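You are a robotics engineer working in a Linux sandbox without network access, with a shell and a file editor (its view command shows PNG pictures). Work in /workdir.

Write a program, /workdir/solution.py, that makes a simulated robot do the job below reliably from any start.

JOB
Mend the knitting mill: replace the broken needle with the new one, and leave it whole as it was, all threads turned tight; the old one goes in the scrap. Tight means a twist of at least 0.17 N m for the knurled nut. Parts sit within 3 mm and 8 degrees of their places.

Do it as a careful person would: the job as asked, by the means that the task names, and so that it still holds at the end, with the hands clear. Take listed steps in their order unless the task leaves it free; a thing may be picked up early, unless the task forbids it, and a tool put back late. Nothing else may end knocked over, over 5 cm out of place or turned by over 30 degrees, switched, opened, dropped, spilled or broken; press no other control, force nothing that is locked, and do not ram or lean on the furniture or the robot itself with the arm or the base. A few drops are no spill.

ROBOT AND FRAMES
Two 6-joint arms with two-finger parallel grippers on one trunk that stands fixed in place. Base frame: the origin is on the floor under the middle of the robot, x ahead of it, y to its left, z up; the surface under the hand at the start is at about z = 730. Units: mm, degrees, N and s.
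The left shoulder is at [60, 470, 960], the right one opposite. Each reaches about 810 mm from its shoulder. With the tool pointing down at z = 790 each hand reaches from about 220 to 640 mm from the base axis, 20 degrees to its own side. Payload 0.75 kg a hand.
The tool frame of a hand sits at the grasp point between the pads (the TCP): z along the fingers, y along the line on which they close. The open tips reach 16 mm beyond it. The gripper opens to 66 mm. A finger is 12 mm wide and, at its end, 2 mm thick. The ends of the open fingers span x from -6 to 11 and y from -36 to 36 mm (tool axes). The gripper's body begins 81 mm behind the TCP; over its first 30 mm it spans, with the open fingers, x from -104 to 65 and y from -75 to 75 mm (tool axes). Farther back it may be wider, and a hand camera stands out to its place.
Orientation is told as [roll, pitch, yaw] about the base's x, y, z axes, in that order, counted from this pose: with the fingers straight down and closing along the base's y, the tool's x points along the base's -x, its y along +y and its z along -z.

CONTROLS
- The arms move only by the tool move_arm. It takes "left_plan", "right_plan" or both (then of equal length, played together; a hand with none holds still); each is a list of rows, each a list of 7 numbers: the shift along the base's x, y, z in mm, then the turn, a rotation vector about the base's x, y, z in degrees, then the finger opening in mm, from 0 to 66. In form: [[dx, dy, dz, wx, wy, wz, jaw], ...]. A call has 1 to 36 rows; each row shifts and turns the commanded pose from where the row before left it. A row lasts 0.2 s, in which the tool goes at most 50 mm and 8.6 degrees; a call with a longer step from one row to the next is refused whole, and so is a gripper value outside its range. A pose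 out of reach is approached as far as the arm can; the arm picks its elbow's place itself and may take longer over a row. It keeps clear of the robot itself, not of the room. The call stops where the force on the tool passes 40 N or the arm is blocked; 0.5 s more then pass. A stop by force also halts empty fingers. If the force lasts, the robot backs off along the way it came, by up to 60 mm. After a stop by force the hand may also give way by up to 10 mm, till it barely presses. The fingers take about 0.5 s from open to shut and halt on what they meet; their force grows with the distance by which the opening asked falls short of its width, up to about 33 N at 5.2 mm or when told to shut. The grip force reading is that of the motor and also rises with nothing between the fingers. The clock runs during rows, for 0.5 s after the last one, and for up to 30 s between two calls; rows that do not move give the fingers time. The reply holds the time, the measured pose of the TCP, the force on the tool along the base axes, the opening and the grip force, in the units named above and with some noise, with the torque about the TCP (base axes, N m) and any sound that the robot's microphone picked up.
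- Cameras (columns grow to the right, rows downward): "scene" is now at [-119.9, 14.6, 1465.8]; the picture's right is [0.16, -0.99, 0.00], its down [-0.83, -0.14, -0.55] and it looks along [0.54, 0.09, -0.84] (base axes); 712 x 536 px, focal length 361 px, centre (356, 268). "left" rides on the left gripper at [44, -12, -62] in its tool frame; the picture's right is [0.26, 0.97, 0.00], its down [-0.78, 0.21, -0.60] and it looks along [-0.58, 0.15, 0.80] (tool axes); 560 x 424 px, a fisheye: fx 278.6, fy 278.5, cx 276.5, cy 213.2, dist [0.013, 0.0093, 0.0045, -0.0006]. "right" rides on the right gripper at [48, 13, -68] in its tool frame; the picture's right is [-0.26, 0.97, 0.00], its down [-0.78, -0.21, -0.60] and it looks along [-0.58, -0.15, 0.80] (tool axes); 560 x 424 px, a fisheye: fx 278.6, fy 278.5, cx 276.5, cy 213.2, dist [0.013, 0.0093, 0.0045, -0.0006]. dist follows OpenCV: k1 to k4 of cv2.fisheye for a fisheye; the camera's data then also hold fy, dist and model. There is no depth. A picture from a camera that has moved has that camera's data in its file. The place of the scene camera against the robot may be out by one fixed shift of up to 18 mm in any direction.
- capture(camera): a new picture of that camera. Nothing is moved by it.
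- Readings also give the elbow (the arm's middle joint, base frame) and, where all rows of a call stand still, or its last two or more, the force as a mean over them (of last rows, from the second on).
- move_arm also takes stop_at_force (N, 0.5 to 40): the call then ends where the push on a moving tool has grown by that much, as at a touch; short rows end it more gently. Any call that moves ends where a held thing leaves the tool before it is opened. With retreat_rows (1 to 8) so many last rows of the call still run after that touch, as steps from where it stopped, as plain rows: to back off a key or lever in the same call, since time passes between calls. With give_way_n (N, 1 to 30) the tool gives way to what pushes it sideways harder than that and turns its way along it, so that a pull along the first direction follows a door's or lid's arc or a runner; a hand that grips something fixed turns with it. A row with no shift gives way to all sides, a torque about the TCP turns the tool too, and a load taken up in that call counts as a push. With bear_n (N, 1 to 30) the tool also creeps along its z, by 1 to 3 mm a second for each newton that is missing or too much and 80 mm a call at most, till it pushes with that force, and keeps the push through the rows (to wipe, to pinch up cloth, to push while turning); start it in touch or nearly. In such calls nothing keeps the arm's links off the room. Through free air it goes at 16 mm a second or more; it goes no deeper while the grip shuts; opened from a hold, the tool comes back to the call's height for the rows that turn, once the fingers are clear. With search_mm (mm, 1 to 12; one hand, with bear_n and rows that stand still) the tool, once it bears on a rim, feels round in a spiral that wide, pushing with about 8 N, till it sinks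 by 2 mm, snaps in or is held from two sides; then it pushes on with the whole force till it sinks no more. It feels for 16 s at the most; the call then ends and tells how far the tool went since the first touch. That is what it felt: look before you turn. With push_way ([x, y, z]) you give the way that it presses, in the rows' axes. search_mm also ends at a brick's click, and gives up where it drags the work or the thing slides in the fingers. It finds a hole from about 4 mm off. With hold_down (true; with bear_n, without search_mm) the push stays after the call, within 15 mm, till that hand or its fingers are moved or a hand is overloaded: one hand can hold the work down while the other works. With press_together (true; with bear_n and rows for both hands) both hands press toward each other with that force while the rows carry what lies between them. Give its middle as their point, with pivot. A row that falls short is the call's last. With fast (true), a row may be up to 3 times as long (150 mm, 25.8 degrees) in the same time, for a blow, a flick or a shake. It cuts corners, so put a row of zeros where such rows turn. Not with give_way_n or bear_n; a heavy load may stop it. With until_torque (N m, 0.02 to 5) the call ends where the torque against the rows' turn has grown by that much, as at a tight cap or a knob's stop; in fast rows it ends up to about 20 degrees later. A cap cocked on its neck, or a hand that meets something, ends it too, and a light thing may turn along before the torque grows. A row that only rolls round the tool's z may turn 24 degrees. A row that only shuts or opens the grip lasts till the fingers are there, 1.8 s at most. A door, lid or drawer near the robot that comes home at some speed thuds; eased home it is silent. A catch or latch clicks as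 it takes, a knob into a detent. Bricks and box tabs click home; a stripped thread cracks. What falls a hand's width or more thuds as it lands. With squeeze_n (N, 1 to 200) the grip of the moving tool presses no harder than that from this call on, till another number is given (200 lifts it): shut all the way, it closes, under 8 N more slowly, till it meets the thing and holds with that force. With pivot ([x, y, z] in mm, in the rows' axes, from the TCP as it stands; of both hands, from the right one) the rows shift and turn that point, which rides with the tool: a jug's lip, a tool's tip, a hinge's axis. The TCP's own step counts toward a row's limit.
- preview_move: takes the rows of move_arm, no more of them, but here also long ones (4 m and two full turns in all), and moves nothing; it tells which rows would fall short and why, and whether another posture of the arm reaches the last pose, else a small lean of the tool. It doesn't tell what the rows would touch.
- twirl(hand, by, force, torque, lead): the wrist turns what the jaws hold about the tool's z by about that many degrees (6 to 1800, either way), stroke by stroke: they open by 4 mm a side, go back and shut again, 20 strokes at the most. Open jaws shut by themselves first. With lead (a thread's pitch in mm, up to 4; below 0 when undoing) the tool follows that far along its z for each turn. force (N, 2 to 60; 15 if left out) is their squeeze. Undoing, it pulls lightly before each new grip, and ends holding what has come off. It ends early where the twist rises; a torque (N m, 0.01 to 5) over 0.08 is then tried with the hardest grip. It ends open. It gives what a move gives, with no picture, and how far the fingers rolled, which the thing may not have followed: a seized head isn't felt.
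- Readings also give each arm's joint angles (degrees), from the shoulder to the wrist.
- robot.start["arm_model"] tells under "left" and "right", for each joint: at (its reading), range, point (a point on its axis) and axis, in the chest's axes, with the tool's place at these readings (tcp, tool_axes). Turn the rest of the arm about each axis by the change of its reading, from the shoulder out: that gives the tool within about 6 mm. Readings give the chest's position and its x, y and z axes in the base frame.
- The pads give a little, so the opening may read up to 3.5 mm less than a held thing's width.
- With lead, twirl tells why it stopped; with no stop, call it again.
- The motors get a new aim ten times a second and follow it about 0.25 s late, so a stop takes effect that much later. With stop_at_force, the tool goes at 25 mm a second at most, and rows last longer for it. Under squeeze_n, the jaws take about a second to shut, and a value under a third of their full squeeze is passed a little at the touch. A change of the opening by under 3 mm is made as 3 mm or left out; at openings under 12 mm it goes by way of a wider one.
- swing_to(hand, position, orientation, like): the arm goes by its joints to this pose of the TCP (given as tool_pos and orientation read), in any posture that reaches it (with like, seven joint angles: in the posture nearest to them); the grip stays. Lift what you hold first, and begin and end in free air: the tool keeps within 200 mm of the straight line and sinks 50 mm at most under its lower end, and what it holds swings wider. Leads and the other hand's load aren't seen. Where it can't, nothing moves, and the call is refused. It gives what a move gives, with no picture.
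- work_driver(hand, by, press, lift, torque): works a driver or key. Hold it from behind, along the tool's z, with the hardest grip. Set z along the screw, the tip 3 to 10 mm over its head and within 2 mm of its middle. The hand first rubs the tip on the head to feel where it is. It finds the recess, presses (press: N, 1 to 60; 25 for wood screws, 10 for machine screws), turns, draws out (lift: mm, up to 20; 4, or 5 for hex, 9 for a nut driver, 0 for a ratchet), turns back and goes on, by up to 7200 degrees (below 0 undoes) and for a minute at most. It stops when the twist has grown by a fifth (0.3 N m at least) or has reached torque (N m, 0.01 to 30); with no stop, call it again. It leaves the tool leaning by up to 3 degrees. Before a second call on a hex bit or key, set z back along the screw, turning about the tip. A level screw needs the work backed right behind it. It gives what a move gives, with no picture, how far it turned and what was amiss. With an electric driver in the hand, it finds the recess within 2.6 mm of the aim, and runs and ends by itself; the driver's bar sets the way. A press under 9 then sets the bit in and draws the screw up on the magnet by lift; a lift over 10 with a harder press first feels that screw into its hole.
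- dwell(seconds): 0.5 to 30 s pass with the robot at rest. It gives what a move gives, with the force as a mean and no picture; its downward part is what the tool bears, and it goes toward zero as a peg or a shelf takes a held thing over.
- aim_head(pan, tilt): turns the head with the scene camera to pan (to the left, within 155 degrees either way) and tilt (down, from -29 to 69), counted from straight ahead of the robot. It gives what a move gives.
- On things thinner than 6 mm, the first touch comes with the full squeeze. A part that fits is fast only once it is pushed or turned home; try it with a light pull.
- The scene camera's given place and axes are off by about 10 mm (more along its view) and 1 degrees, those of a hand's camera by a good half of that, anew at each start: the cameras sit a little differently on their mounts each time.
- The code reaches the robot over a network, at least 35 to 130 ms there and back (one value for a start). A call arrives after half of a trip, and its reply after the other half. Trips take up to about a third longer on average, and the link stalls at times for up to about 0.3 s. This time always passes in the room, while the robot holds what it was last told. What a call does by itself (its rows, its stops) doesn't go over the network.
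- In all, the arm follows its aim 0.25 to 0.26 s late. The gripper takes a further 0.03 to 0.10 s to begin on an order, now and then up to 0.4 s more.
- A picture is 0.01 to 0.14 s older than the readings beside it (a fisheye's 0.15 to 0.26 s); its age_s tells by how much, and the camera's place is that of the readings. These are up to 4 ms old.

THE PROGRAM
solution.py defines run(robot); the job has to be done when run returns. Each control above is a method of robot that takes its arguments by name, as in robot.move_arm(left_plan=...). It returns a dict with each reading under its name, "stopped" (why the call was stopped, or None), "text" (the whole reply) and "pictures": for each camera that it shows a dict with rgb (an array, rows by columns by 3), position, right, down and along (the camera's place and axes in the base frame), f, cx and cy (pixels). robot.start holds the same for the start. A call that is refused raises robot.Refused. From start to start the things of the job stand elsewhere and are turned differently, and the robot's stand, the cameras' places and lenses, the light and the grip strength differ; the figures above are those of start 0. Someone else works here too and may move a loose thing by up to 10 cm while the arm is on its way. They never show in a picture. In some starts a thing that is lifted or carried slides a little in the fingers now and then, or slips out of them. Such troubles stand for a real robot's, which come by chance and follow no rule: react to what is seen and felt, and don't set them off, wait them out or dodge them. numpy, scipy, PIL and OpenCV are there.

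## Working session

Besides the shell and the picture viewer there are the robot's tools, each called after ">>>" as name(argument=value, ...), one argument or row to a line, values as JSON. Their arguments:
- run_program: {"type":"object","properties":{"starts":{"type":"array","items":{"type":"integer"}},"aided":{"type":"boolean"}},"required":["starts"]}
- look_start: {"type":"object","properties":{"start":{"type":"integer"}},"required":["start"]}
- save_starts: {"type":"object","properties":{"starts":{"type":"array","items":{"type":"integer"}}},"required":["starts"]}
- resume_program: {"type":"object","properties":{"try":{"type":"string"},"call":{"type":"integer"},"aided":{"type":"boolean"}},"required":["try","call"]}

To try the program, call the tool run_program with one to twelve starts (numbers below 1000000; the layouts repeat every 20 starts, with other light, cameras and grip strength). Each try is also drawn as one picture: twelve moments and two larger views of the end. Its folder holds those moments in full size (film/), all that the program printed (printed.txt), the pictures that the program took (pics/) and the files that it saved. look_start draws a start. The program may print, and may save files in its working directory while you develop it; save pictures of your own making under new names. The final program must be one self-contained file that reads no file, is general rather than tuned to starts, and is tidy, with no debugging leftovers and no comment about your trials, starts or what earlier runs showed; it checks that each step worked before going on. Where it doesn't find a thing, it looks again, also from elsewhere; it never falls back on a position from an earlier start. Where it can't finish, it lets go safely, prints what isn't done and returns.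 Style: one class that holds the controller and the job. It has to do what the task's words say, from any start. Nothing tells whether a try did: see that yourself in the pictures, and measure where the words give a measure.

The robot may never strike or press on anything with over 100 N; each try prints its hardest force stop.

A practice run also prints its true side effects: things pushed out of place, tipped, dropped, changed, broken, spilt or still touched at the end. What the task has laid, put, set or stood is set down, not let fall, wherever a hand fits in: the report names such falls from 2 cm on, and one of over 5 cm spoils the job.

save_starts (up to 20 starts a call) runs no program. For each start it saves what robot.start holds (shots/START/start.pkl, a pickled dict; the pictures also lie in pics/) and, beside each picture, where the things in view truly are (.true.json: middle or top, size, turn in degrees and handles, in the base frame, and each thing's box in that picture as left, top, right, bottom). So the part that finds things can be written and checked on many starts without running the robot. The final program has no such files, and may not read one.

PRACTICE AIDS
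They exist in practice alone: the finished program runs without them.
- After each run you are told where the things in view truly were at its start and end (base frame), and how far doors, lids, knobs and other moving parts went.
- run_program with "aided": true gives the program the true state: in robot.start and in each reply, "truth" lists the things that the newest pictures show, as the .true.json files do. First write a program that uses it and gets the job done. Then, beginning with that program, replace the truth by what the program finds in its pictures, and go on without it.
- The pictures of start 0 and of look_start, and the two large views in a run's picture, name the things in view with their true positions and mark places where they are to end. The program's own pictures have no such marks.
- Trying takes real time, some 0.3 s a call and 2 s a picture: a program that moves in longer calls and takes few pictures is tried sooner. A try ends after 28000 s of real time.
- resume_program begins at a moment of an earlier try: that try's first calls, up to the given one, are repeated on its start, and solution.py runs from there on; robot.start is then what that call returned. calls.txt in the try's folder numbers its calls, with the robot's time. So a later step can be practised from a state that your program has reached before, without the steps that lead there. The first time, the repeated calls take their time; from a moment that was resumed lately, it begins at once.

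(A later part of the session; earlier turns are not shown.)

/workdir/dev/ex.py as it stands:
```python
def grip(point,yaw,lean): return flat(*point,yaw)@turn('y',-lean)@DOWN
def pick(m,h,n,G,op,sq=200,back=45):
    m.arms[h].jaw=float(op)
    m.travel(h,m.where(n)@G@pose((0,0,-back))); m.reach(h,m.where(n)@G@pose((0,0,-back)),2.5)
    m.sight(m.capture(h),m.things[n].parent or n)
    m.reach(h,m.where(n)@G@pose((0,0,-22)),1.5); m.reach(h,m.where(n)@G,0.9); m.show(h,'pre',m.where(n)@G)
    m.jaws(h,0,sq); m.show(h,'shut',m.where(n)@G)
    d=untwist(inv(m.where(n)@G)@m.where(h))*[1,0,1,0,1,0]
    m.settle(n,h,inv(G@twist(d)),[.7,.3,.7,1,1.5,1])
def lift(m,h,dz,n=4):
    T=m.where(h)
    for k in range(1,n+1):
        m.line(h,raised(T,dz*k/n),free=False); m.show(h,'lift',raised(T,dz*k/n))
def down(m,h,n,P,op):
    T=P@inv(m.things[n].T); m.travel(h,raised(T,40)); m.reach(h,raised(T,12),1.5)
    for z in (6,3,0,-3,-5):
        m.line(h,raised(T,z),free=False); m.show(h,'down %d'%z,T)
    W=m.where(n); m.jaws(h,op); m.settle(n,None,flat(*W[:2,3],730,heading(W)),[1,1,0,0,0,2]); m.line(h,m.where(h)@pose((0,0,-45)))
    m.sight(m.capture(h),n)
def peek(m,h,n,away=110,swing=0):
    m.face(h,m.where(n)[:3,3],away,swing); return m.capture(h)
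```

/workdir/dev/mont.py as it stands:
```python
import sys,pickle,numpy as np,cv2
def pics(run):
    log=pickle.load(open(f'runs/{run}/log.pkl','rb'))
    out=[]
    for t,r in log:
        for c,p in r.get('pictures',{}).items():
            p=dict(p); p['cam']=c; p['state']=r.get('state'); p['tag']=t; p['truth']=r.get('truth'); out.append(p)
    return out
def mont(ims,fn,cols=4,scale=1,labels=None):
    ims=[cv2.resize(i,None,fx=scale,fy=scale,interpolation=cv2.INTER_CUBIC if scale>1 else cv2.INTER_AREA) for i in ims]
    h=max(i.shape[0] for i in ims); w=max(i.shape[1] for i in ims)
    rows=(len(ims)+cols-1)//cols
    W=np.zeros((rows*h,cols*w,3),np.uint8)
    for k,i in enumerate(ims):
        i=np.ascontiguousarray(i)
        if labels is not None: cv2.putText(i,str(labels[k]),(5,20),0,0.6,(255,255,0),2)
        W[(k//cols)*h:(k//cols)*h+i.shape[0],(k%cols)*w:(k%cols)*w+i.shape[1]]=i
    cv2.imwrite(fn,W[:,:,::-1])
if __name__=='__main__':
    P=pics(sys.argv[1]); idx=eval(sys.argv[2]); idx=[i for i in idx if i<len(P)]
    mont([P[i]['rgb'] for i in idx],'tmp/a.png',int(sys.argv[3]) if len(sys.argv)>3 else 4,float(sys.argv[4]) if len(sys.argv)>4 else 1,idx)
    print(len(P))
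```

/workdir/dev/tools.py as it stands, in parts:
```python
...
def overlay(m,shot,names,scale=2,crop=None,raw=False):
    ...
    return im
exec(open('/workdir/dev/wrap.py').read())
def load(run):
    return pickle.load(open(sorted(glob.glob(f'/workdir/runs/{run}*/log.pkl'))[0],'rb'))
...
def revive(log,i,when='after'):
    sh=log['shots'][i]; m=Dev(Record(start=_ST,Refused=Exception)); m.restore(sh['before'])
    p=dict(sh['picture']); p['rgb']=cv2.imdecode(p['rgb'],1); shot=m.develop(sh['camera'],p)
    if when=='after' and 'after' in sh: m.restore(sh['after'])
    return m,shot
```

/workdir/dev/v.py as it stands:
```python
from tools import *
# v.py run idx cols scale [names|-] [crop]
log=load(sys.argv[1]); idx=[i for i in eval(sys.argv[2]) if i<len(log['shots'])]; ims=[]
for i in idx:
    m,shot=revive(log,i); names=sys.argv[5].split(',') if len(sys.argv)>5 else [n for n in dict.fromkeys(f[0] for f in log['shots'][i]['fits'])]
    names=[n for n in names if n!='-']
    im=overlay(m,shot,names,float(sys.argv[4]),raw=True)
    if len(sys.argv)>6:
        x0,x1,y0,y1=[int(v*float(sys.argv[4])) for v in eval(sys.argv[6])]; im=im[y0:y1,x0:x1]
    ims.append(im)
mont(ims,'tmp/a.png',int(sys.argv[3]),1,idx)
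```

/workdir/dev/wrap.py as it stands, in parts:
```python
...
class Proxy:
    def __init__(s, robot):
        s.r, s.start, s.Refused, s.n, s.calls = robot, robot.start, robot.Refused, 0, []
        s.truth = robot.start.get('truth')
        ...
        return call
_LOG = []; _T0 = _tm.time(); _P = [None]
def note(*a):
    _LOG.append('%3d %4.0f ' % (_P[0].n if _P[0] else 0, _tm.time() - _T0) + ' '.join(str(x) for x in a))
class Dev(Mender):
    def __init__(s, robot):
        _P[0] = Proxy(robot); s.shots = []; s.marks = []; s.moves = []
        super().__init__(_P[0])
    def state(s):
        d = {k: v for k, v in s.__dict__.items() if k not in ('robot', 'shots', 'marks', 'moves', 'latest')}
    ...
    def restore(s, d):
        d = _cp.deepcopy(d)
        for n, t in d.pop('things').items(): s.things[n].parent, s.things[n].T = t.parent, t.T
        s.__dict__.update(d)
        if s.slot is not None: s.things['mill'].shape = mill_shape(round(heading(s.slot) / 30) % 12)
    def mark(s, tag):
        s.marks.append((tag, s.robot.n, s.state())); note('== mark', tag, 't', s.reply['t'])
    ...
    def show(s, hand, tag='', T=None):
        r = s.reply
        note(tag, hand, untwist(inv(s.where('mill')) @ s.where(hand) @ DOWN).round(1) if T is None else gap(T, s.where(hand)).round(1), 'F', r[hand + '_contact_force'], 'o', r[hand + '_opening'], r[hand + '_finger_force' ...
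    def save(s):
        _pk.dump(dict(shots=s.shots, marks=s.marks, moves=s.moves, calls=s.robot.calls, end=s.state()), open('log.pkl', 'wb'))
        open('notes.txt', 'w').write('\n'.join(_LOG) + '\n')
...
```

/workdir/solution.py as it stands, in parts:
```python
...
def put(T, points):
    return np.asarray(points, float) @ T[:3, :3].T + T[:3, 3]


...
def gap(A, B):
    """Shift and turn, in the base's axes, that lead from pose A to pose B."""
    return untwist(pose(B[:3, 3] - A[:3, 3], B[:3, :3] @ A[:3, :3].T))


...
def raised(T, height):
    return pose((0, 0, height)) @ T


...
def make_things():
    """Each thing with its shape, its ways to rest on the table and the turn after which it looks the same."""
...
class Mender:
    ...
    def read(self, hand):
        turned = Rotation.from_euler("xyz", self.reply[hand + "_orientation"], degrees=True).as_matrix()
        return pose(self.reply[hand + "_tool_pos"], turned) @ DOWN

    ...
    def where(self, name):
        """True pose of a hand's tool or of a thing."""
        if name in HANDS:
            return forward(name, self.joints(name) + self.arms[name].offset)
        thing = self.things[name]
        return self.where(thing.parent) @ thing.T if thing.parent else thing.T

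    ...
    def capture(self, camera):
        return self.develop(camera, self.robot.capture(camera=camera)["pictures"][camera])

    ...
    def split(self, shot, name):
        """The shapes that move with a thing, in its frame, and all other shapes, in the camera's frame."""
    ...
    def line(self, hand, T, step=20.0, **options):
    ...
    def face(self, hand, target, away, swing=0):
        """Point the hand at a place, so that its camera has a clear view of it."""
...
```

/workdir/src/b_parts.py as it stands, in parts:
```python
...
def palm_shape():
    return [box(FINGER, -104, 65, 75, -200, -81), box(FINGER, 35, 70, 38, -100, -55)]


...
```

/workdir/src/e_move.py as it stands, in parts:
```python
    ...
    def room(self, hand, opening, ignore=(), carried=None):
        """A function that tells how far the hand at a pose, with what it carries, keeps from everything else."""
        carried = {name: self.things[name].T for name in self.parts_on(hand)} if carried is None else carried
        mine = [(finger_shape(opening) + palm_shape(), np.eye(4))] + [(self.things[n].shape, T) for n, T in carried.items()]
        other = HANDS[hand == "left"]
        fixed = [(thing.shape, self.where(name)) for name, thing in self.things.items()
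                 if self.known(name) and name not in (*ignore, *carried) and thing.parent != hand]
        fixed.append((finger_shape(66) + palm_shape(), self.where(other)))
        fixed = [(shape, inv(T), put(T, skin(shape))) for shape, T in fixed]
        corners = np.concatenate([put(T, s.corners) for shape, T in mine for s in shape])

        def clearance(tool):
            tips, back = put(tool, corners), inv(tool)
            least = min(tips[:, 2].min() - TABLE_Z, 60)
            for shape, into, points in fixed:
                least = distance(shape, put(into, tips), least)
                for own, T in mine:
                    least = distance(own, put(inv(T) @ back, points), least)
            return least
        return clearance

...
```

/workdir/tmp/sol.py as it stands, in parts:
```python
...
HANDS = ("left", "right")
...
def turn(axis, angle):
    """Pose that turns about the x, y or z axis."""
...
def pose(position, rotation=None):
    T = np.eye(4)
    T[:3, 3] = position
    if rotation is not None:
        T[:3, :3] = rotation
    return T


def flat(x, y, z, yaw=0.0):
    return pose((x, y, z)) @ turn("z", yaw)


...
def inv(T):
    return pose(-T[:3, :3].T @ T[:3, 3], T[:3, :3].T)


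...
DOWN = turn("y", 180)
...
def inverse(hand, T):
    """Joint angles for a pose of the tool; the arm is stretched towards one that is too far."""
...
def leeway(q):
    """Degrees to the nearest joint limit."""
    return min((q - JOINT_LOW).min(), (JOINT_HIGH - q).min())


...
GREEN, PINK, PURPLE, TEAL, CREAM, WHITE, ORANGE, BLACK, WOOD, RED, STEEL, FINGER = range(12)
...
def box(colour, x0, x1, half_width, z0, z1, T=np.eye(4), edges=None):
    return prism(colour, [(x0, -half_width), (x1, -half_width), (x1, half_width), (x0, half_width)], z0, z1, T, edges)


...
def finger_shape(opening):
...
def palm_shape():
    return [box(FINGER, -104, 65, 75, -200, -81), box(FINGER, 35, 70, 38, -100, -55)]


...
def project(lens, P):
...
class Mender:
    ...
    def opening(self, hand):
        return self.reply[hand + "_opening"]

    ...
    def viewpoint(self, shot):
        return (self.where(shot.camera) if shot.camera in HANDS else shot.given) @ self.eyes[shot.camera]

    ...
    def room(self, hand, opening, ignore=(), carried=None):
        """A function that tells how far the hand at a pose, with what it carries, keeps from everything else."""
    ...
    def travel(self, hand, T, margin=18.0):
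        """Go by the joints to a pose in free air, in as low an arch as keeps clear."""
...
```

View /workdir/tmp/a.png

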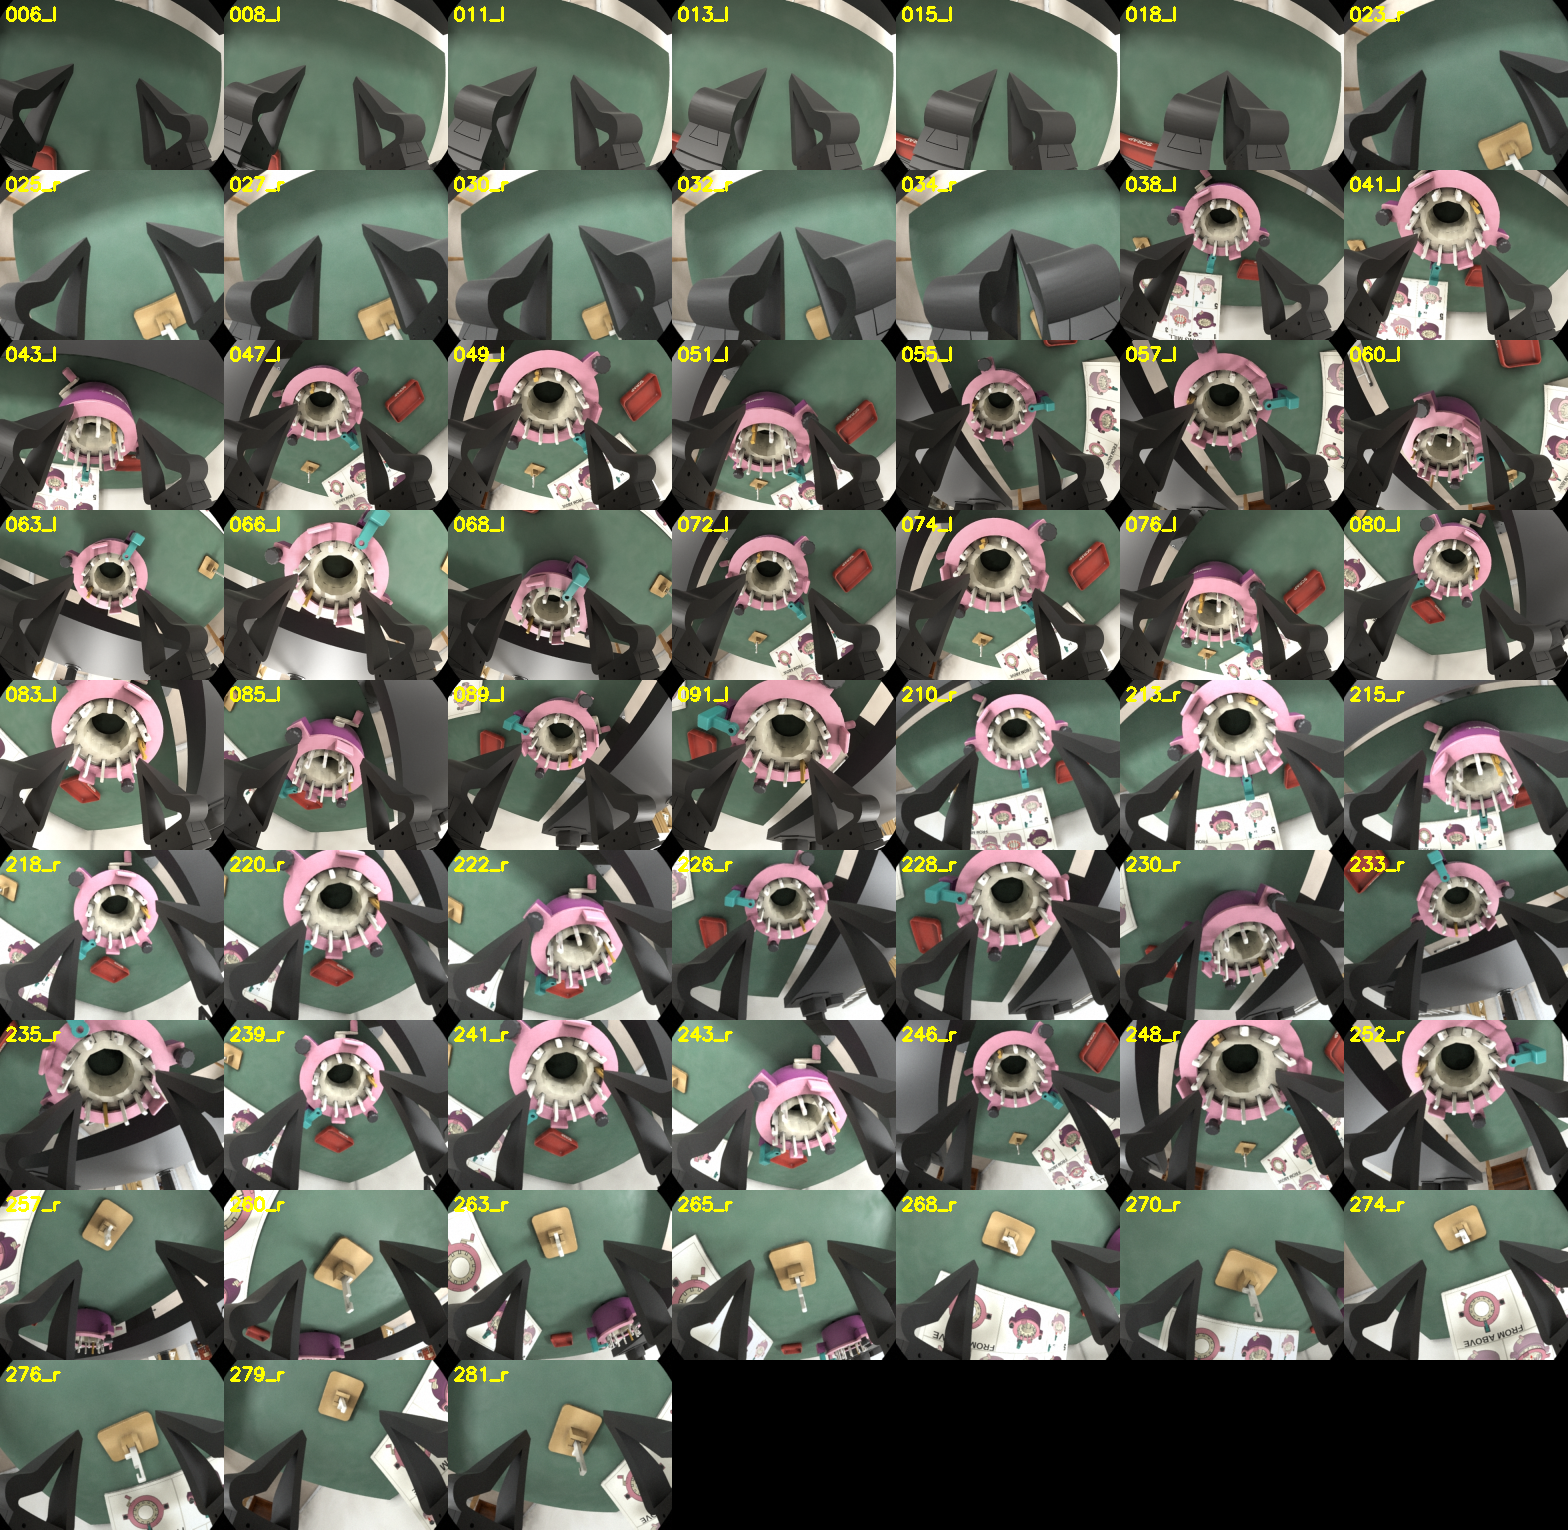

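```bash
cd /workdir && cat > dev/build.py <<'E'
# build.py script [run mark]
import sys,glob,pickle,base64,zlib,ast
src=''.join(open(f).read() for f in sorted(glob.glob('/workdir/src/[a-z]_*.py')))+open('/workdir/dev/wrap.py').read()+open('/workdir/dev/ex.py').read()+open(sys.argv[1]).read()
if len(sys.argv)>2:
    f=sorted(glob.glob(f'/workdir/runs/{sys.argv[2]}*/log.pkl'))[0]
    log=pickle.load(open(f,'rb')); ms=[x for x in log['marks'] if x[0]==sys.argv[3] or str(x[1])==sys.argv[3]]
    tag,n,st=ms[int(sys.argv[4]) if len(sys.argv)>4 else 0]
    src+='\n_RESUME[:]=[%d,%r]\n'%(n,base64.b64encode(zlib.compress(pickle.dumps(st))).decode())
    print('resume',f.split('/')[-2],'call',n)
ast.parse(src); open('/workdir/solution.py','w').write(src)
E
python - <<'E'
s=open('/workdir/dev/wrap.py').read()
s=s.replace("_LOG = [];","_RESUME = []; _LOG = [];")
s=s.replace("""        super().__init__(_P[0])
""","""        if _RESUME:
            import base64, zlib
            s.robot = _P[0]; s.robot.n = _RESUME[0]; s.things = make_things(); s.latest = None
            s.restore(_pk.loads(zlib.decompress(base64.b64decode(_RESUME[1]))))
        else: super().__init__(_P[0])
""")
s=s.replace("""    def save(s):""","""    def true(s, *names):
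        for t in s.robot.truth or []:
            if any(n in t['name'] for n in names): note('    true', t['name'], t['centre'], t['yaw'], t['tilt'], t['foot_top_z'])
    def save(s):""")
open('/workdir/dev/wrap.py','w').write(s)
E
cat > dev/s3.py <<'E'
def script(m):
    h='left'
    pick(m,h,'guide',grip((0,0,54),0,25),34)
    m.arms['right'].jaw=66.
    m.face('right',put(m.where('mill'),(97.8,0,90)),90,0); m.mark('gripped')
    T=m.where(h)
    for F in (0,2,4,6,8,10,13):
        z=gap(T,m.where(h))[2]
        m.line(h,raised(T,z+3),push=-F,free=False); m.show(h,'pull %d'%F,T)
        m.capture('right'); m.true('mill','guide')
E
python dev/build.py dev/s3.py 010 survey
```

```text
resume 010_start0 call 15
```

>>> resume_program(
  try="010_start0",
  call=15,
  aided=true,
)

```text
start 0: the program ran to its end; ended at 60 s after 9 calls; force stops 0; side effects: mill guide is still touched; picture: runs/011_start0/film.png
truly, at the start (base frame, mm): knitting mill middle [319.0, 18.0, 779.0], turned -95.0 degrees; needle middle [311.0, -35.0, 816.0], turned -95.0 degrees; needle middle [339.0, -30.0, 816.0], turned -65.0 degrees; needle middle [360.0, -12.0, 816.0], turned -35.0 degrees; needle middle [369.0, 14.0, 816.0], turned -5.0 degrees; needle middle [364.0, 42.0, 816.0], turned 25.0 degrees; needle middle [346.0, 63.0, 816.0], turned 55.0 degrees; needle middle [320.0, 72.0, 816.0], turned 85.0 degrees; needle middle [292.0, 67.0, 816.0], turned 115.0 degrees; needle middle [473.0, -269.0, 774.0], turned -82.0 degrees; needle middle [262.0, 23.0, 816.0], turned 175.0 degrees; needle middle [267.0, -5.0, 816.0], turned -155.0 degrees; needle middle [285.0, -26.0, 816.0], turned -125.0 degrees; needle ring middle [315.0, 19.0, 828.0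], turned -95.0 degrees; yarn guide middle [397.0, 12.0, 825.0], turned -95.0 degrees; knurled nut middle [323.0, 112.0, 830.0], turned -95.0 degrees
truly, at the end (base frame, mm): knitting mill middle [319.0, 18.0, 779.0], turned -95.0 degrees; needle middle [311.0, -35.0, 816.0], turned -95.0 degrees; needle middle [339.0, -30.0, 816.0], turned -65.0 degrees; needle middle [360.0, -12.0, 816.0], turned -35.0 degrees; needle middle [369.0, 14.0, 816.0], turned -5.0 degrees; needle middle [364.0, 42.0, 816.0], turned 25.0 degrees; needle middle [346.0, 63.0, 816.0], turned 55.0 degrees; needle middle [320.0, 72.0, 816.0], turned 85.0 degrees; needle middle [292.0, 67.0, 816.0], turned 115.0 degrees; needle middle [473.0, -269.0, 774.0], turned -82.0 degrees; needle middle [262.0, 23.0, 816.0], turned 175.0 degrees; needle middle [267.0, -4.0, 816.0], turned -155.0 degrees; needle middle [285.0, -26.0, 816.0], turned -125.0 degrees; needle ring middle [315.0, 19.0, 828.0], turned -95.0 degrees; yarn guide middle [397.0, 12.0, 825.0], turned -95.0 degrees; knurled nut middle [323.0, 112.0, 830.0], turned -95.0 degrees
Traceback (most recent call last):
  File "solution.py", line 932, in run
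    try: script(m)
         ~~~~~~^^^
  File "solution.py", line 960, in script
    m.face('right',put(m.where('mill'),(97.8,0,90)),90,0); m.mark('gripped')
    ~~~~~~^^^^^^^^^^^^^^^^^^^^^^^^^^^^^^^^^^^^^^^^^^^^^^^
  File "solution.py", line 811, in face
    raise Trouble(f"the {hand} hand has no place to look from")
<run_path>.Trouble: the right hand has no place to look from
```

```bash
cd /workdir && cat runs/011*/notes.txt | cut -c1-200 | head -8; cat > dev/s3.py <<'E'
def script(m):
    h='left'
    pick(m,h,'guide',grip((0,0,54),0,25),34)
    m.arms['right'].jaw=66.
    m.face('right',put(m.where('mill'),(97.8,-110,70)),60,0); m.mark('gripped')
    T=m.where(h)
    for F in (0,2,4,6,8,10,13):
        z=gap(T,m.where(h))[2]
        m.line(h,raised(T,z+3),push=-F,free=False); m.show(h,'pull %d'%F,T)
        m.capture('scene'); m.true('mill','guide')
E
cat > tmp/t.py <<'E'
import sys; sys.path.insert(0,'/workdir/dev')
from tools import *
log=load('011'); m=Dev(Record(start=_ST,Refused=Exception)) if 0 else None
import tools
m=Dev(Record(start=tools._ST,Refused=Exception)); m.restore(log['end'])
cl=m.room('right',66)
for yaw in (30,60,90):
  for lean in (40,60,75):
    T=m.where('mill')@flat(97.8,0,85,yaw)@turn('y',-lean)@DOWN@pose((0,0,-90))
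    print(yaw,lean,round(leeway(inverse('right',T))),round(cl(T)))
E
python tmp/t.py
```

```text
 19   39 pic 0 left mill True 0.75 0.73 [ 0.4 -3.  -0.  -0.4  0.1  0.1]
 23   43 pre left [ 0.3 -0.5  0.2  0.1 -0.  -0.1] F [-10.5, 14.8, 0.9] o 34.0 0.1 e [ 0.08  0.97 -1.65 -0.42  0.6   0.36]
 24   46 shut left [ 0.4 -0.4  0.1  0.   0.1 -0. ] F [-10.2, 16.6, 1.0] o 14.8 32.8 e [ 0.03  0.99 -1.66 -0.27  0.63  0.31]
 24   46 Traceback (most recent call last):
  File "solution.py", line 932, in run
    try: script(m)
         ~~~~~~^^^
  File "solution.py", line 960, in script
30 40 26 -56
30 60 32 -39
30 75 14 -8
60 40 6 -44
60 60 -25 -22
60 75 -27 -7
90 40 29 -32
90 60 34 11
90 75 17 17
```

```bash
cd /workdir && cat > dev/s3.py <<'E'
def script(m):
    h='left'
    pick(m,h,'guide',grip((0,0,54),0,25),34)
    m.arms['right'].jaw=66.
    m.travel('right',m.where('mill')@flat(97.8,0,85,90)@turn('y',-70)@DOWN@pose((0,0,-125))); m.mark('gripped')
    T=m.where(h)
    for F in (0,2,4,6,8,10,13):
        z=gap(T,m.where(h))[2]
        m.line(h,raised(T,z+3),push=-F,free=False); m.show(h,'pull %d'%F,T)
        m.capture('right'); m.true('mill','guide')
E
python dev/build.py dev/s3.py 010 survey
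```

```text
resume 010_start0 call 15
```

>>> resume_program(
  try="010_start0",
  call=15,
  aided=true,
)

```text
start 0: the program ran to its end; ended at 82 s after 28 calls; force stops 0; side effects: mill guide is still touched; picture: runs/012_start0/film.png
truly, at the start (base frame, mm): knitting mill middle [319.0, 18.0, 779.0], turned -95.0 degrees; needle middle [311.0, -35.0, 816.0], turned -95.0 degrees; needle middle [339.0, -30.0, 816.0], turned -65.0 degrees; needle middle [360.0, -12.0, 816.0], turned -35.0 degrees; needle middle [369.0, 14.0, 816.0], turned -5.0 degrees; needle middle [364.0, 42.0, 816.0], turned 25.0 degrees; needle middle [346.0, 63.0, 816.0], turned 55.0 degrees; needle middle [320.0, 72.0, 816.0], turned 85.0 degrees; needle middle [292.0, 67.0, 816.0], turned 115.0 degrees; needle middle [473.0, -269.0, 774.0], turned -82.0 degrees; needle middle [262.0, 23.0, 816.0], turned 175.0 degrees; needle middle [267.0, -5.0, 816.0], turned -155.0 degrees; needle middle [285.0, -26.0, 816.0], turned -125.0 degrees; needle ring middle [315.0, 19.0, 828.0], turned -95.0 degrees; yarn guide middle [397.0, 12.0, 825.0], turned -95.0 degrees; knurled nut middle [323.0, 112.0, 830.0], turned -95.0 degrees
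truly, at the end (base frame, mm): knitting mill middle [335.0, 17.0, 786.0], turned -97.0 degrees; needle middle [321.0, -36.0, 821.0], turned -97.0 degrees; needle middle [348.0, -32.0, 825.0], turned -67.0 degrees; needle middle [370.0, -15.0, 827.0], turned -37.0 degrees; needle middle [381.0, 11.0, 828.0], turned -7.0 degrees; needle middle [377.0, 39.0, 827.0], turned 23.0 degrees; needle middle [360.0, 61.0, 825.0], turned 53.0 degrees; needle middle [334.0, 71.0, 823.0], turned 83.0 degrees; needle middle [307.0, 67.0, 819.0], turned 113.0 degrees; needle middle [473.0, -269.0, 774.0], turned -82.0 degrees; needle middle [274.0, 25.0, 816.0], turned 173.0 degrees; needle middle [278.0, -3.0, 817.0], turned -157.0 degrees; needle middle [295.0, -25.0, 819.0], turned -127.0 degrees; needle ring middle [327.0, 18.0, 834.0], turned -97.0 degrees; yarn guide middle [407.0, 7.0, 840.0], turned -97.0 degrees; knurled nut middle [338.0, 111.0, 837.0], turned -97.0 degrees
```

```bash
cd /workdir && cat runs/012*/notes.txt | cut -c1-200; python dev/v.py 012 "[1,3,5,7]" 2 1.4 -
```

```text
 19   10 pic 0 left mill True 0.74 0.73 [ 0.2 -3.   0.  -0.4  0.1  0.1]
 27   17 pre left [ 0.2 -0.4 -0.5 -0.2 -0.1 -0.2] F [-5.9, 9.6, 0.4] o 34.0 0.1 e [-0.28  0.77 -1.98 -0.03  1.48 -0.22]
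 28   21 shut left [ 0.4 -0.4 -0.4 -0.2 -0.1 -0.1] F [-2.0, 4.3, 1.3] o 14.8 32.6 e [-0.29  0.74 -1.89 -0.04  1.4  -0.15]
 29   40 == mark gripped t 71.8
 30   45 pull 0 left [-1.1  0.2  1.8  0.3  0.4  0.3] F [-1.0, 2.7, -7.5] o 14.8 32.4 e [-0.24 -1.45 -1.62  0.13  0.8   0.08]
 31   47     true knitting mill [318.0, 18.0, 780.0] -95.0 1 [730.0, 831.0]
 31   47     true yarn guide [396.0, 12.0, 826.0] -95.0 1 [795.0, 858.0]
 32   51 pull 2 left [-1.  -0.1  1.9  0.3  0.3  0.2] F [9.0, -17.9, -8.0] o 14.8 33.0 e [ 0.1  -2.18 -1.21  0.88  0.5   0.2 ]
 33   52     true knitting mill [318.0, 18.0, 780.0] -95.0 1 [729.0, 831.0]
 33   52     true yarn guide [396.0, 12.0, 827.0] -95.0 1 [795.0, 858.0]
 34   57 pull 4 left [-1.  -0.6  2.5  0.5 -0.2 -0.3] F [8.9, -18.7, -11.4] o 14.8 32.9 e [ 0.28 -2.66 -1.75  0.97  0.61  0.3 ]
 35   58     true knitting mill [318.0, 18.0, 780.0] -95.0 1 [729.0, 831.0]
 35   58     true yarn guide [396.0, 11.0, 827.0] -95.0 1 [796.0, 858.0]
 36   62 pull 6 left [-1.1 -2.4  4.4  0.6 -0.9 -0.7] F [-0.5, -3.0, -16.7] o 14.8 33.0 e [ 0.54 -3.23 -2.    0.89  0.61  0.43]
 37   64     true knitting mill [319.0, 17.0, 781.0] -96.0 1 [729.0, 833.0]
 37   64     true yarn guide [396.0, 10.0, 829.0] -96.0 1 [797.0, 860.0]
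 38   69 pull 8 left [ 0.3 -2.   5.3  0.8 -1.3 -0.8] F [8.3, -19.8, -17.9] o 14.8 33.0 e [ 0.51 -3.94 -2.4   1.1   1.07  0.55]
 39   70     true knitting mill [321.0, 18.0, 781.0] -96.0 2 [728.0, 834.0]
 39   70     true yarn guide [397.0, 10.0, 829.0] -96.0 2 [798.0, 861.0]
 40   76 pull 10 left [ 4.5 -2.9 10.5  1.  -2.2 -1.2] F [5.6, -11.5, -22.5] o 14.8 32.7 e [ 0.44 -4.57 -2.02  0.99  0.68  0.15]
 41   77     true knitting mill [327.0, 18.0, 783.0] -96.0 4 [727.0, 840.0]
 41   77     true yarn guide [402.0, 9.0, 834.0] -96.0 4 [802.0, 867.0]
 42   82 pull 13 left [ 9.1 -5.  17.6  1.2 -3.5 -1.9] F [12.8, -22.5, -25.3] o 14.8 33.5 e [ 0.48 -5.71 -2.02  0.76  0.87  0.09]
 43   83     true knitting mill [335.0, 17.0, 786.0] -97.0 6 [724.0, 848.0]
 43   83     true yarn guide [407.0, 7.0, 840.0] -97.0 6 [807.0, 874.0]
```

View /workdir/tmp/a.png

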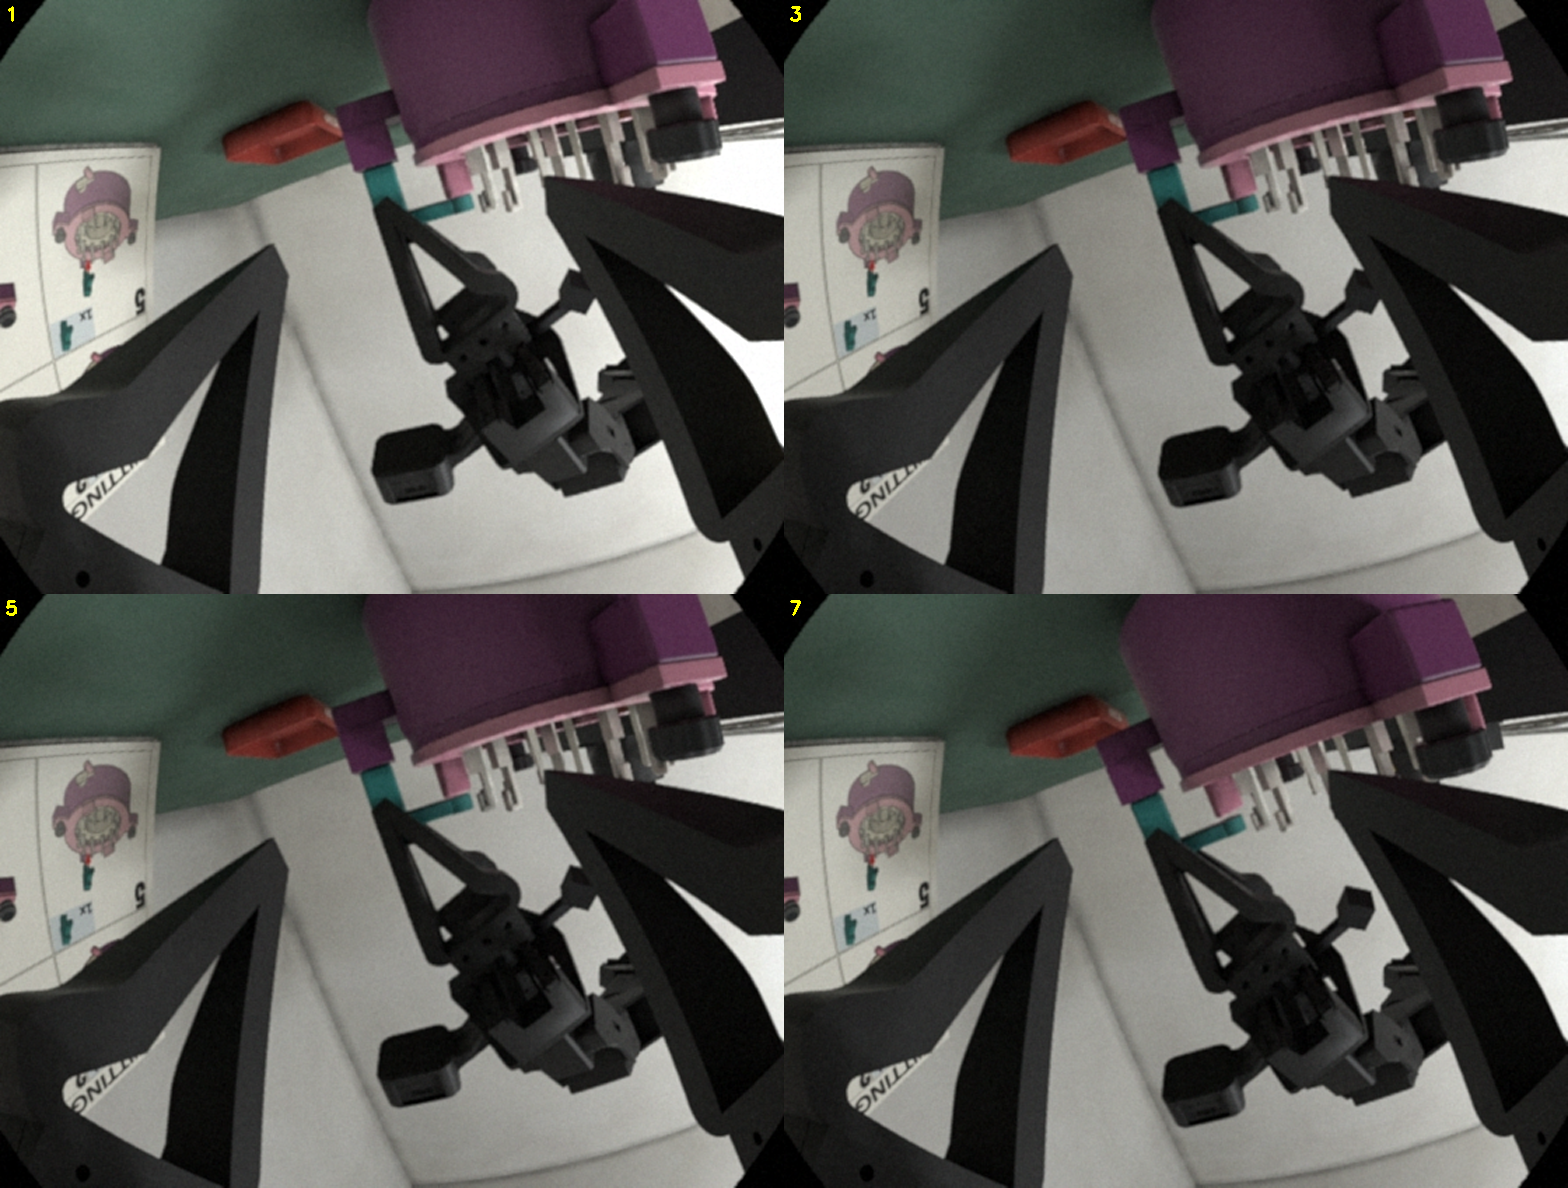

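```bash
cd /workdir && cat > tmp/t.py <<'E'
import sys; sys.path.insert(0,'/workdir/dev')
from tools import *
def palm2(hand):
    s=1 if hand=='right' else -1
    return [box(FINGER,-24,30,75,-125,-81), box(FINGER,-30,36,36,-215,-81), box(FINGER,-106,-58,23,-138,-92), box(FINGER,-60,-24,18,-135,-105),
            box(FINGER,36,66,16,-88,-56,pose((0,12*s,0))), box(FINGER,20,50,12,-105,-75,pose((0,12*s,0)))]
def wire(im,m,shot,T,solids,sc,col=(255,255,0)):
    V=inv(m.viewpoint(shot))@T
    for s in solids:
        for a,b in s.lines:
            P=put(V,a+np.linspace(0,1,8)[:,None]*(b-a))
            if (P[:,2]<1).any(): continue
            p=(project(shot.lens,P)+.5)*sc-.5
            cv2.polylines(im,[np.int32(p*16)],False,col,1,cv2.LINE_AA,4)
ims=[]
log=load('012'); m,shot=revive(log,1); im=overlay(m,shot,[],2.2,raw=True); wire(im,m,shot,m.where('left'),palm2('left')+finger_shape(14.8),2.2); ims.append(im[300:900,400:1100])
log=load('010'); m,shot=revive(log,9); im=overlay(m,shot,[],4,raw=True); 
for h in HANDS: wire(im,m,shot,m.where(h),palm2(h),4)
ims.append(im[400:1000,1200:1900]); ims.append(im[100:700,2148:2848])
m,shot=revive(log,2); im=overlay(m,shot,[],4,raw=True); 
m.restore(log['end']); m.reply=log['shots'][2]['before']['reply']
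for h in HANDS: wire(im,m,shot,m.where(h),palm2(h),4)
c=project(shot.lens,put(inv(m.viewpoint(shot))@m.where('left'),[0,0,-100.]))*4
ims.append(cv2.getRectSubPix(im,(700,600),tuple(map(float,c))))
mont(ims,'tmp/a.png',2)
E
python tmp/t.py
```

```text
(no output)
```

View /workdir/tmp/a.png

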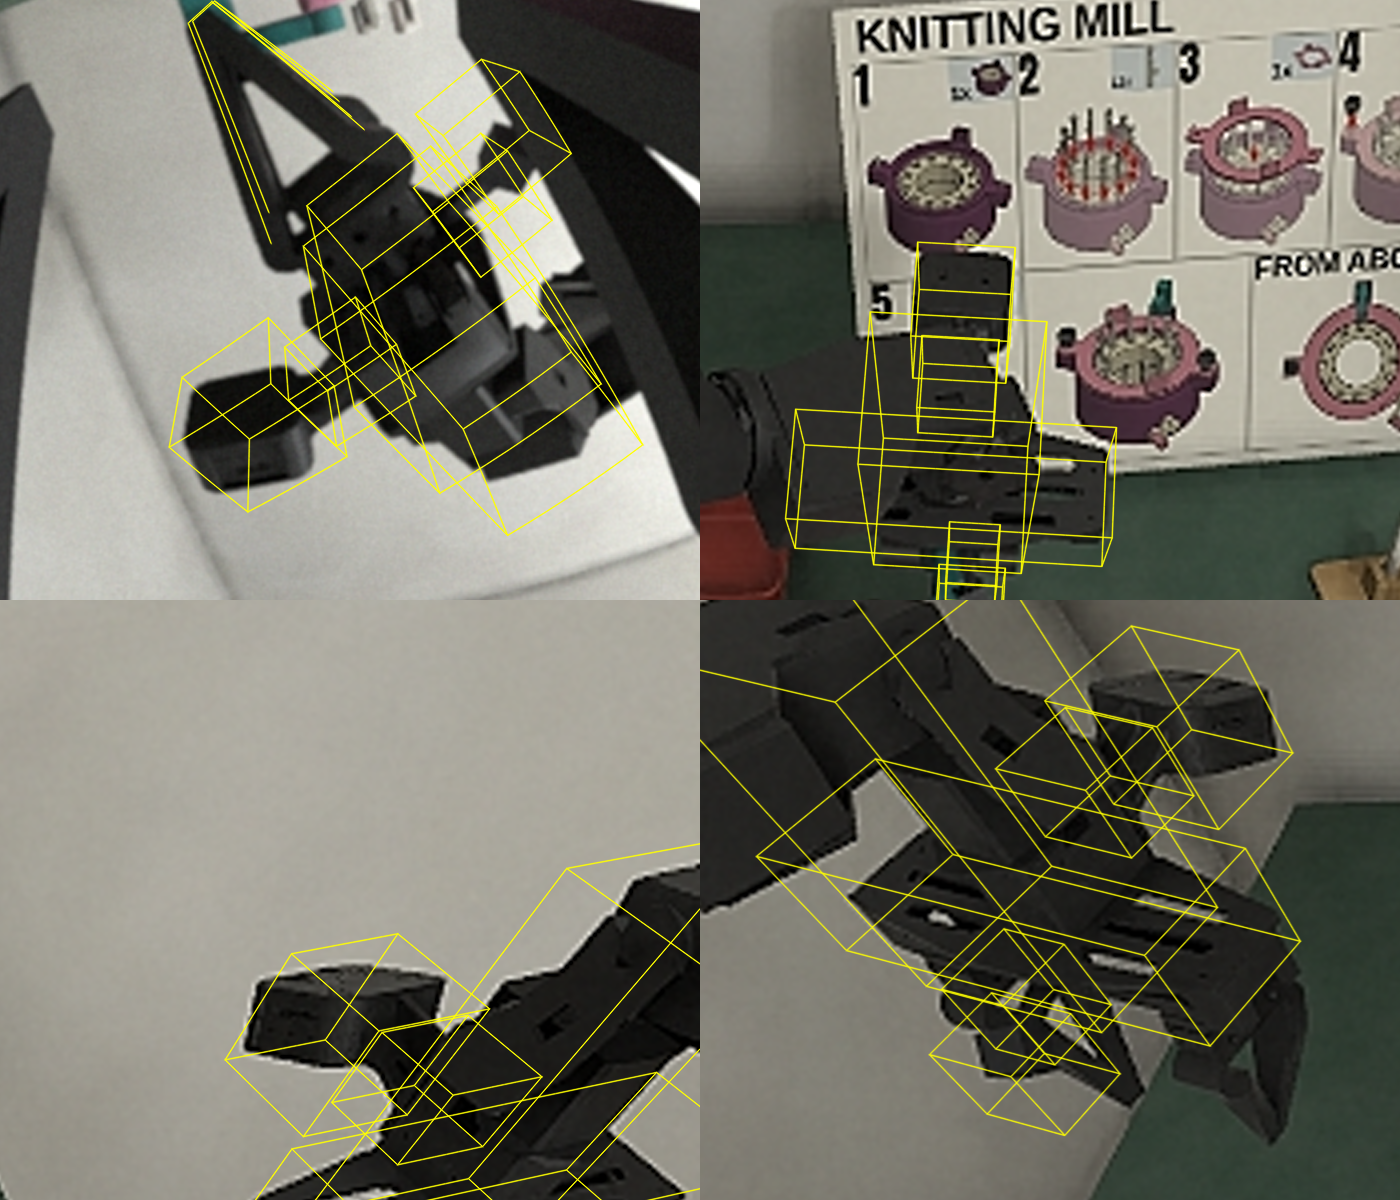

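```bash
cd /workdir && python - <<'E'
s=open('src/b_parts.py').read()
s=s.replace("""    return [box(FINGER, -104, 65, 75, -200, -81), box(FINGER, 35, 70, 38, -100, -55)]""","""    return [box(FINGER, -24, 30, 75, -122, -81), box(FINGER, -32, 36, 36, -215, -81),
            box(FINGER, -106, -24, 23, -136, -94), box(FINGER, 26, 66, 26, -92, -60)]""")
open('src/b_parts.py','w').write(s)
E
cat dev/lay.py | head -20; python - <<'E'
import pickle
L=pickle.load(open('/workdir/tmp/lay.pkl','rb')); print(type(L), L[0] )
E
```

```text
import json,glob,numpy as np,pickle
L={}
for s in range(20):
    th=[]
    for f in glob.glob(f'shots/{s}/pics/*.true.json'): th+=json.load(open(f))['things']
    ring=[t for t in th if t['name']=='needle ring']; mill=[t for t in th if t['name']=='knitting mill']
    nd={tuple(t['centre']):t for t in th if 'needle' in t['name'] and 'ring' not in t['name']}
    new=[t for t in nd.values() if t['centre'][2]<800]
    br=[t for t in nd.values() if t['name']!='needle']
    c=np.array(ring[0]['centre'][:2]); a=mill[0]['yaw']+90; u=lambda d:np.array([np.cos(np.radians(a+d)),np.sin(np.radians(a+d))])
    D=lambda p:'%3d/%3d'%(np.hypot(p[0]-60,p[1]-470),np.hypot(p[0]-60,p[1]+470))
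    k=int(round(((br[0]['yaw']-a)%360)/30)) if br else -1
    L[s]=dict(c=c,a=a,k=k,new=(new[0]['centre'],new[0]['yaw']) if new else None)
    print(s,c,a,'k',k,'guide',D(c+98*u(0)),'nutL',D(c+94*u(90)),'nutR',D(c+94*u(-90)),'tab40',D(c+74*u(40)),'tab220',D(c+74*u(220)),'slot',D(c+50*u(30*k)),'new',(new[0]['centre'][:2],new[0]['yaw'],D(new[0]['centre'])) if new else None)
pickle.dump(L,open('tmp/lay.pkl','wb'))
print({t['name'] for t in th})
<class 'dict'> {'c': array([315.,  19.]), 'a': -5.0, 'k': -1, 'new': ([473.0, -269.0, 774.0], -82.0)}
```

```bash
cd /workdir && cat >> dev/tools.py <<'E'
def layout(s):
    """A Dev with the things of layout s and both hands withdrawn."""
    L=pickle.load(open('/workdir/tmp/lay.pkl','rb'))[s]
    m=Dev(Record(start=_ST,Refused=Exception)); m.restore([x for x in load('010')['marks'] if x[0]=='survey'][0][2])
    m.things['mill'].T=flat(*L['c'],730,L['a'])
    if L['new']: m.things['stand'].T=flat(*L['new'][0][:2],730,L['new'][1])
    return m
def sethand(m,h,T,opening=None):
    m.arms[h].offset=np.zeros(6); m.reply[h+'_tool_pos']=T[:3,3]; m.reply[h+'_orientation']=Rotation.from_matrix((T@inv(DOWN))[:3,:3]).as_euler('xyz',degrees=True)
    if opening is not None: m.reply[h+'_opening']=opening
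E
python - <<'E'
s=open('/workdir/src/e_move.py').read()
s=s.replace("fixed.append((finger_shape(66) + palm_shape(), self.where(other)))","fixed.append((finger_shape(self.opening(other)) + palm_shape(), self.where(other)))")
open('/workdir/src/e_move.py','w').write(s)
E
cat > tmp/t.py <<'E'
import sys; sys.path.insert(0,'/workdir/dev')
from tools import *
def grip(point,yaw,lean,roll=0): return flat(*point,yaw)@turn('y',-lean)@turn('z',roll)@DOWN
for s in range(20):
    t0=time.time(); out=[]
    for h in HANDS:
        m=layout(s); o=HANDS[h=='left']; cl=m.room(h,30,ignore=('guide',)); c=[]
        for lean in range(0,66,10):
            T=m.where('guide')@grip((0,0,54),0,lean); lw=min(leeway(inverse(h,T)),leeway(inverse(h,raised(T,50))))
            if lw>5 and cl(T)>5: c.append((lean,round(lw)))
        if not c: out.append((h,None)); continue
        lean=max(c,key=lambda x:min(x[1],20)-x[0]/20)[0]
        T=m.where('guide')@grip((0,0,54),0,lean); sethand(m,h,T,15); cl=m.room(o,0); sethand(m,h,raised(T,40),15); cl2=m.room(o,0,ignore=list(m.things)); best=(-99,)
        sg=1 if o=='left' else -1
        for a in ((-22,) if sg<0 else (17,)):
          for yaw in (50,70,90,110):
            for ln in (25,40,55,70):
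              for roll in (-45,0,45):
                P=m.where('mill')@turn('z',a)@pose((69,0,90))@turn('z',-a)@grip((0,0,0),-sg*yaw,ln,roll)@pose((0,0,-16)); lw=leeway(inverse(o,P))
                if lw<10: continue
                c1=cl(raised(P,12)); c2=cl2(P)
                sc=min(c1,8)+min(c2,25)/3
                if sc>best[0]: best=(round(sc,1),a,yaw,ln,roll,round(lw),round(c1),round(c2))
        out.append((h,[x[0] for x in c],lean,best))
    print(s,out,round(time.time()-t0,1))
E
python tmp/t.py
```

```text
0 [('left', [0, 10, 20, 30, 40], 20, (np.float64(12.2), -22, 110, 70, -45, 20, 4, 37)), ('right', [10, 20, 30, 40], 40, (np.float64(4.5), 17, 110, 70, 45, 16, -4, 30))] 0.3
1 [('left', [0, 10, 20, 30, 40], 20, (np.float64(12.2), -22, 110, 70, -45, 21, 4, 37)), ('right', None)] 0.2
2 [('left', [0, 10], 0, (np.float64(1.9), -22, 50, 55, -45, 33, -4, 18)), ('right', [0, 10, 20, 30], 0, (np.float64(4.1), 17, 90, 70, -45, 19, -4, 40))] 0.3
3 [('left', [0, 10, 20, 30, 40], 0, (np.float64(9.8), -22, 90, 70, 0, 11, 4, 17)), ('right', [0, 10, 20, 30, 40], 10, (np.float64(2.7), 17, 70, 70, -45, 22, -6, 42))] 0.3
4 [('left', None), ('right', [0, 10, 20, 30, 40], 0, (np.float64(4.5), 17, 110, 70, 45, 15, -4, 26))] 0.2
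5 [('left', [20, 30, 40], 40, (np.float64(12.2), -22, 110, 70, -45, 24, 4, 29)), ('right', [0, 10, 20, 30, 40], 0, (np.float64(4.5), 17, 110, 70, 45, 11, -4, 26))] 0.3
6 [('left', None), ('right', [10, 20, 30, 40], 30, (np.float64(4.5), 17, 110, 70, 45, 13, -4, 33))] 0.2
7 [('left', None), ('right', [0, 10, 20, 30, 40], 10, (np.float64(3.1), 17, 90, 70, 45, 16, -5, 31))] 0.2
8 [('left', [0, 10, 20, 30, 40], 0, (np.float64(1.9), -22, 50, 55, -45, 18, -4, 18)), ('right', [20, 30, 40], 40, (np.float64(6.0), 17, 110, 70, -45, 12, -2, 26))] 0.3
9 [('left', [30, 40], 40, (np.float64(8.8), -22, 90, 70, 0, 10, 4, 14)), ('right', [30, 40], 40, (np.float64(4.5), 17, 110, 70, 45, 17, -4, 30))] 0.3
10 [('left', [30, 40], 40, (np.float64(12.2), -22, 110, 70, -45, 15, 4, 29)), ('right', [30, 40], 40, (np.float64(-0.7), 17, 90, 70, 45, 13, -5, 14))] 0.3
11 [('left', [0, 10, 20, 30, 40], 10, (np.float64(9.3), -22, 90, 70, -45, 18, 1, 31)), ('right', [0, 10, 20, 30, 40], 20, (np.float64(4.5), 17, 110, 70, 45, 27, -4, 36))] 0.3
12 [('left', [0, 10, 20, 30, 40], 10, (np.float64(12.2), -22, 110, 70, -45, 14, 4, 34)), ('right', [30, 40], 40, (np.float64(4.5), 17, 110, 70, 45, 21, -4, 30))] 0.3
13 [('left', [0, 10, 20, 30, 40], 0, (np.float64(12.2), -22, 110, 70, -45, 13, 4, 26)), ('right', None)] 0.2
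14 [('left', [0, 10, 20, 30, 40], 0, (np.float64(9.8), -22, 90, 70, 0, 13, 4, 17)), ('right', [20, 30, 40], 40, (np.float64(6.0), 17, 110, 70, -45, 13, -2, 26))] 0.3
15 [('left', [30, 40], 40, (np.float64(12.2), -22, 110, 70, -45, 30, 4, 29)), ('right', [0, 10, 20, 30, 40], 0, (np.float64(0.8), 17, 70, 55, -45, 16, -6, 19))] 0.3
16 [('left', [20, 30, 40], 40, (np.float64(12.2), -22, 110, 70, -45, 17, 4, 29)), ('right', [0, 10, 20, 30, 40], 10, (np.float64(4.5), 17, 110, 70, 45, 19, -4, 33))] 0.3
17 [('left', None), ('right', [0, 10, 20, 30, 40], 0, (-99,))] 0.1
18 [('left', [0, 10, 20, 30, 40], 0, (np.float64(9.8), -22, 90, 70, 0, 11, 4, 17)), ('right', [10, 20, 30, 40], 20, (np.float64(2.7), 17, 70, 70, -45, 20, -6, 40))] 0.3
19 [('left', [10, 20, 30, 40], 20, (np.float64(12.2), -22, 110, 70, -45, 18, 4, 37)), ('right', None)] 0.2
```

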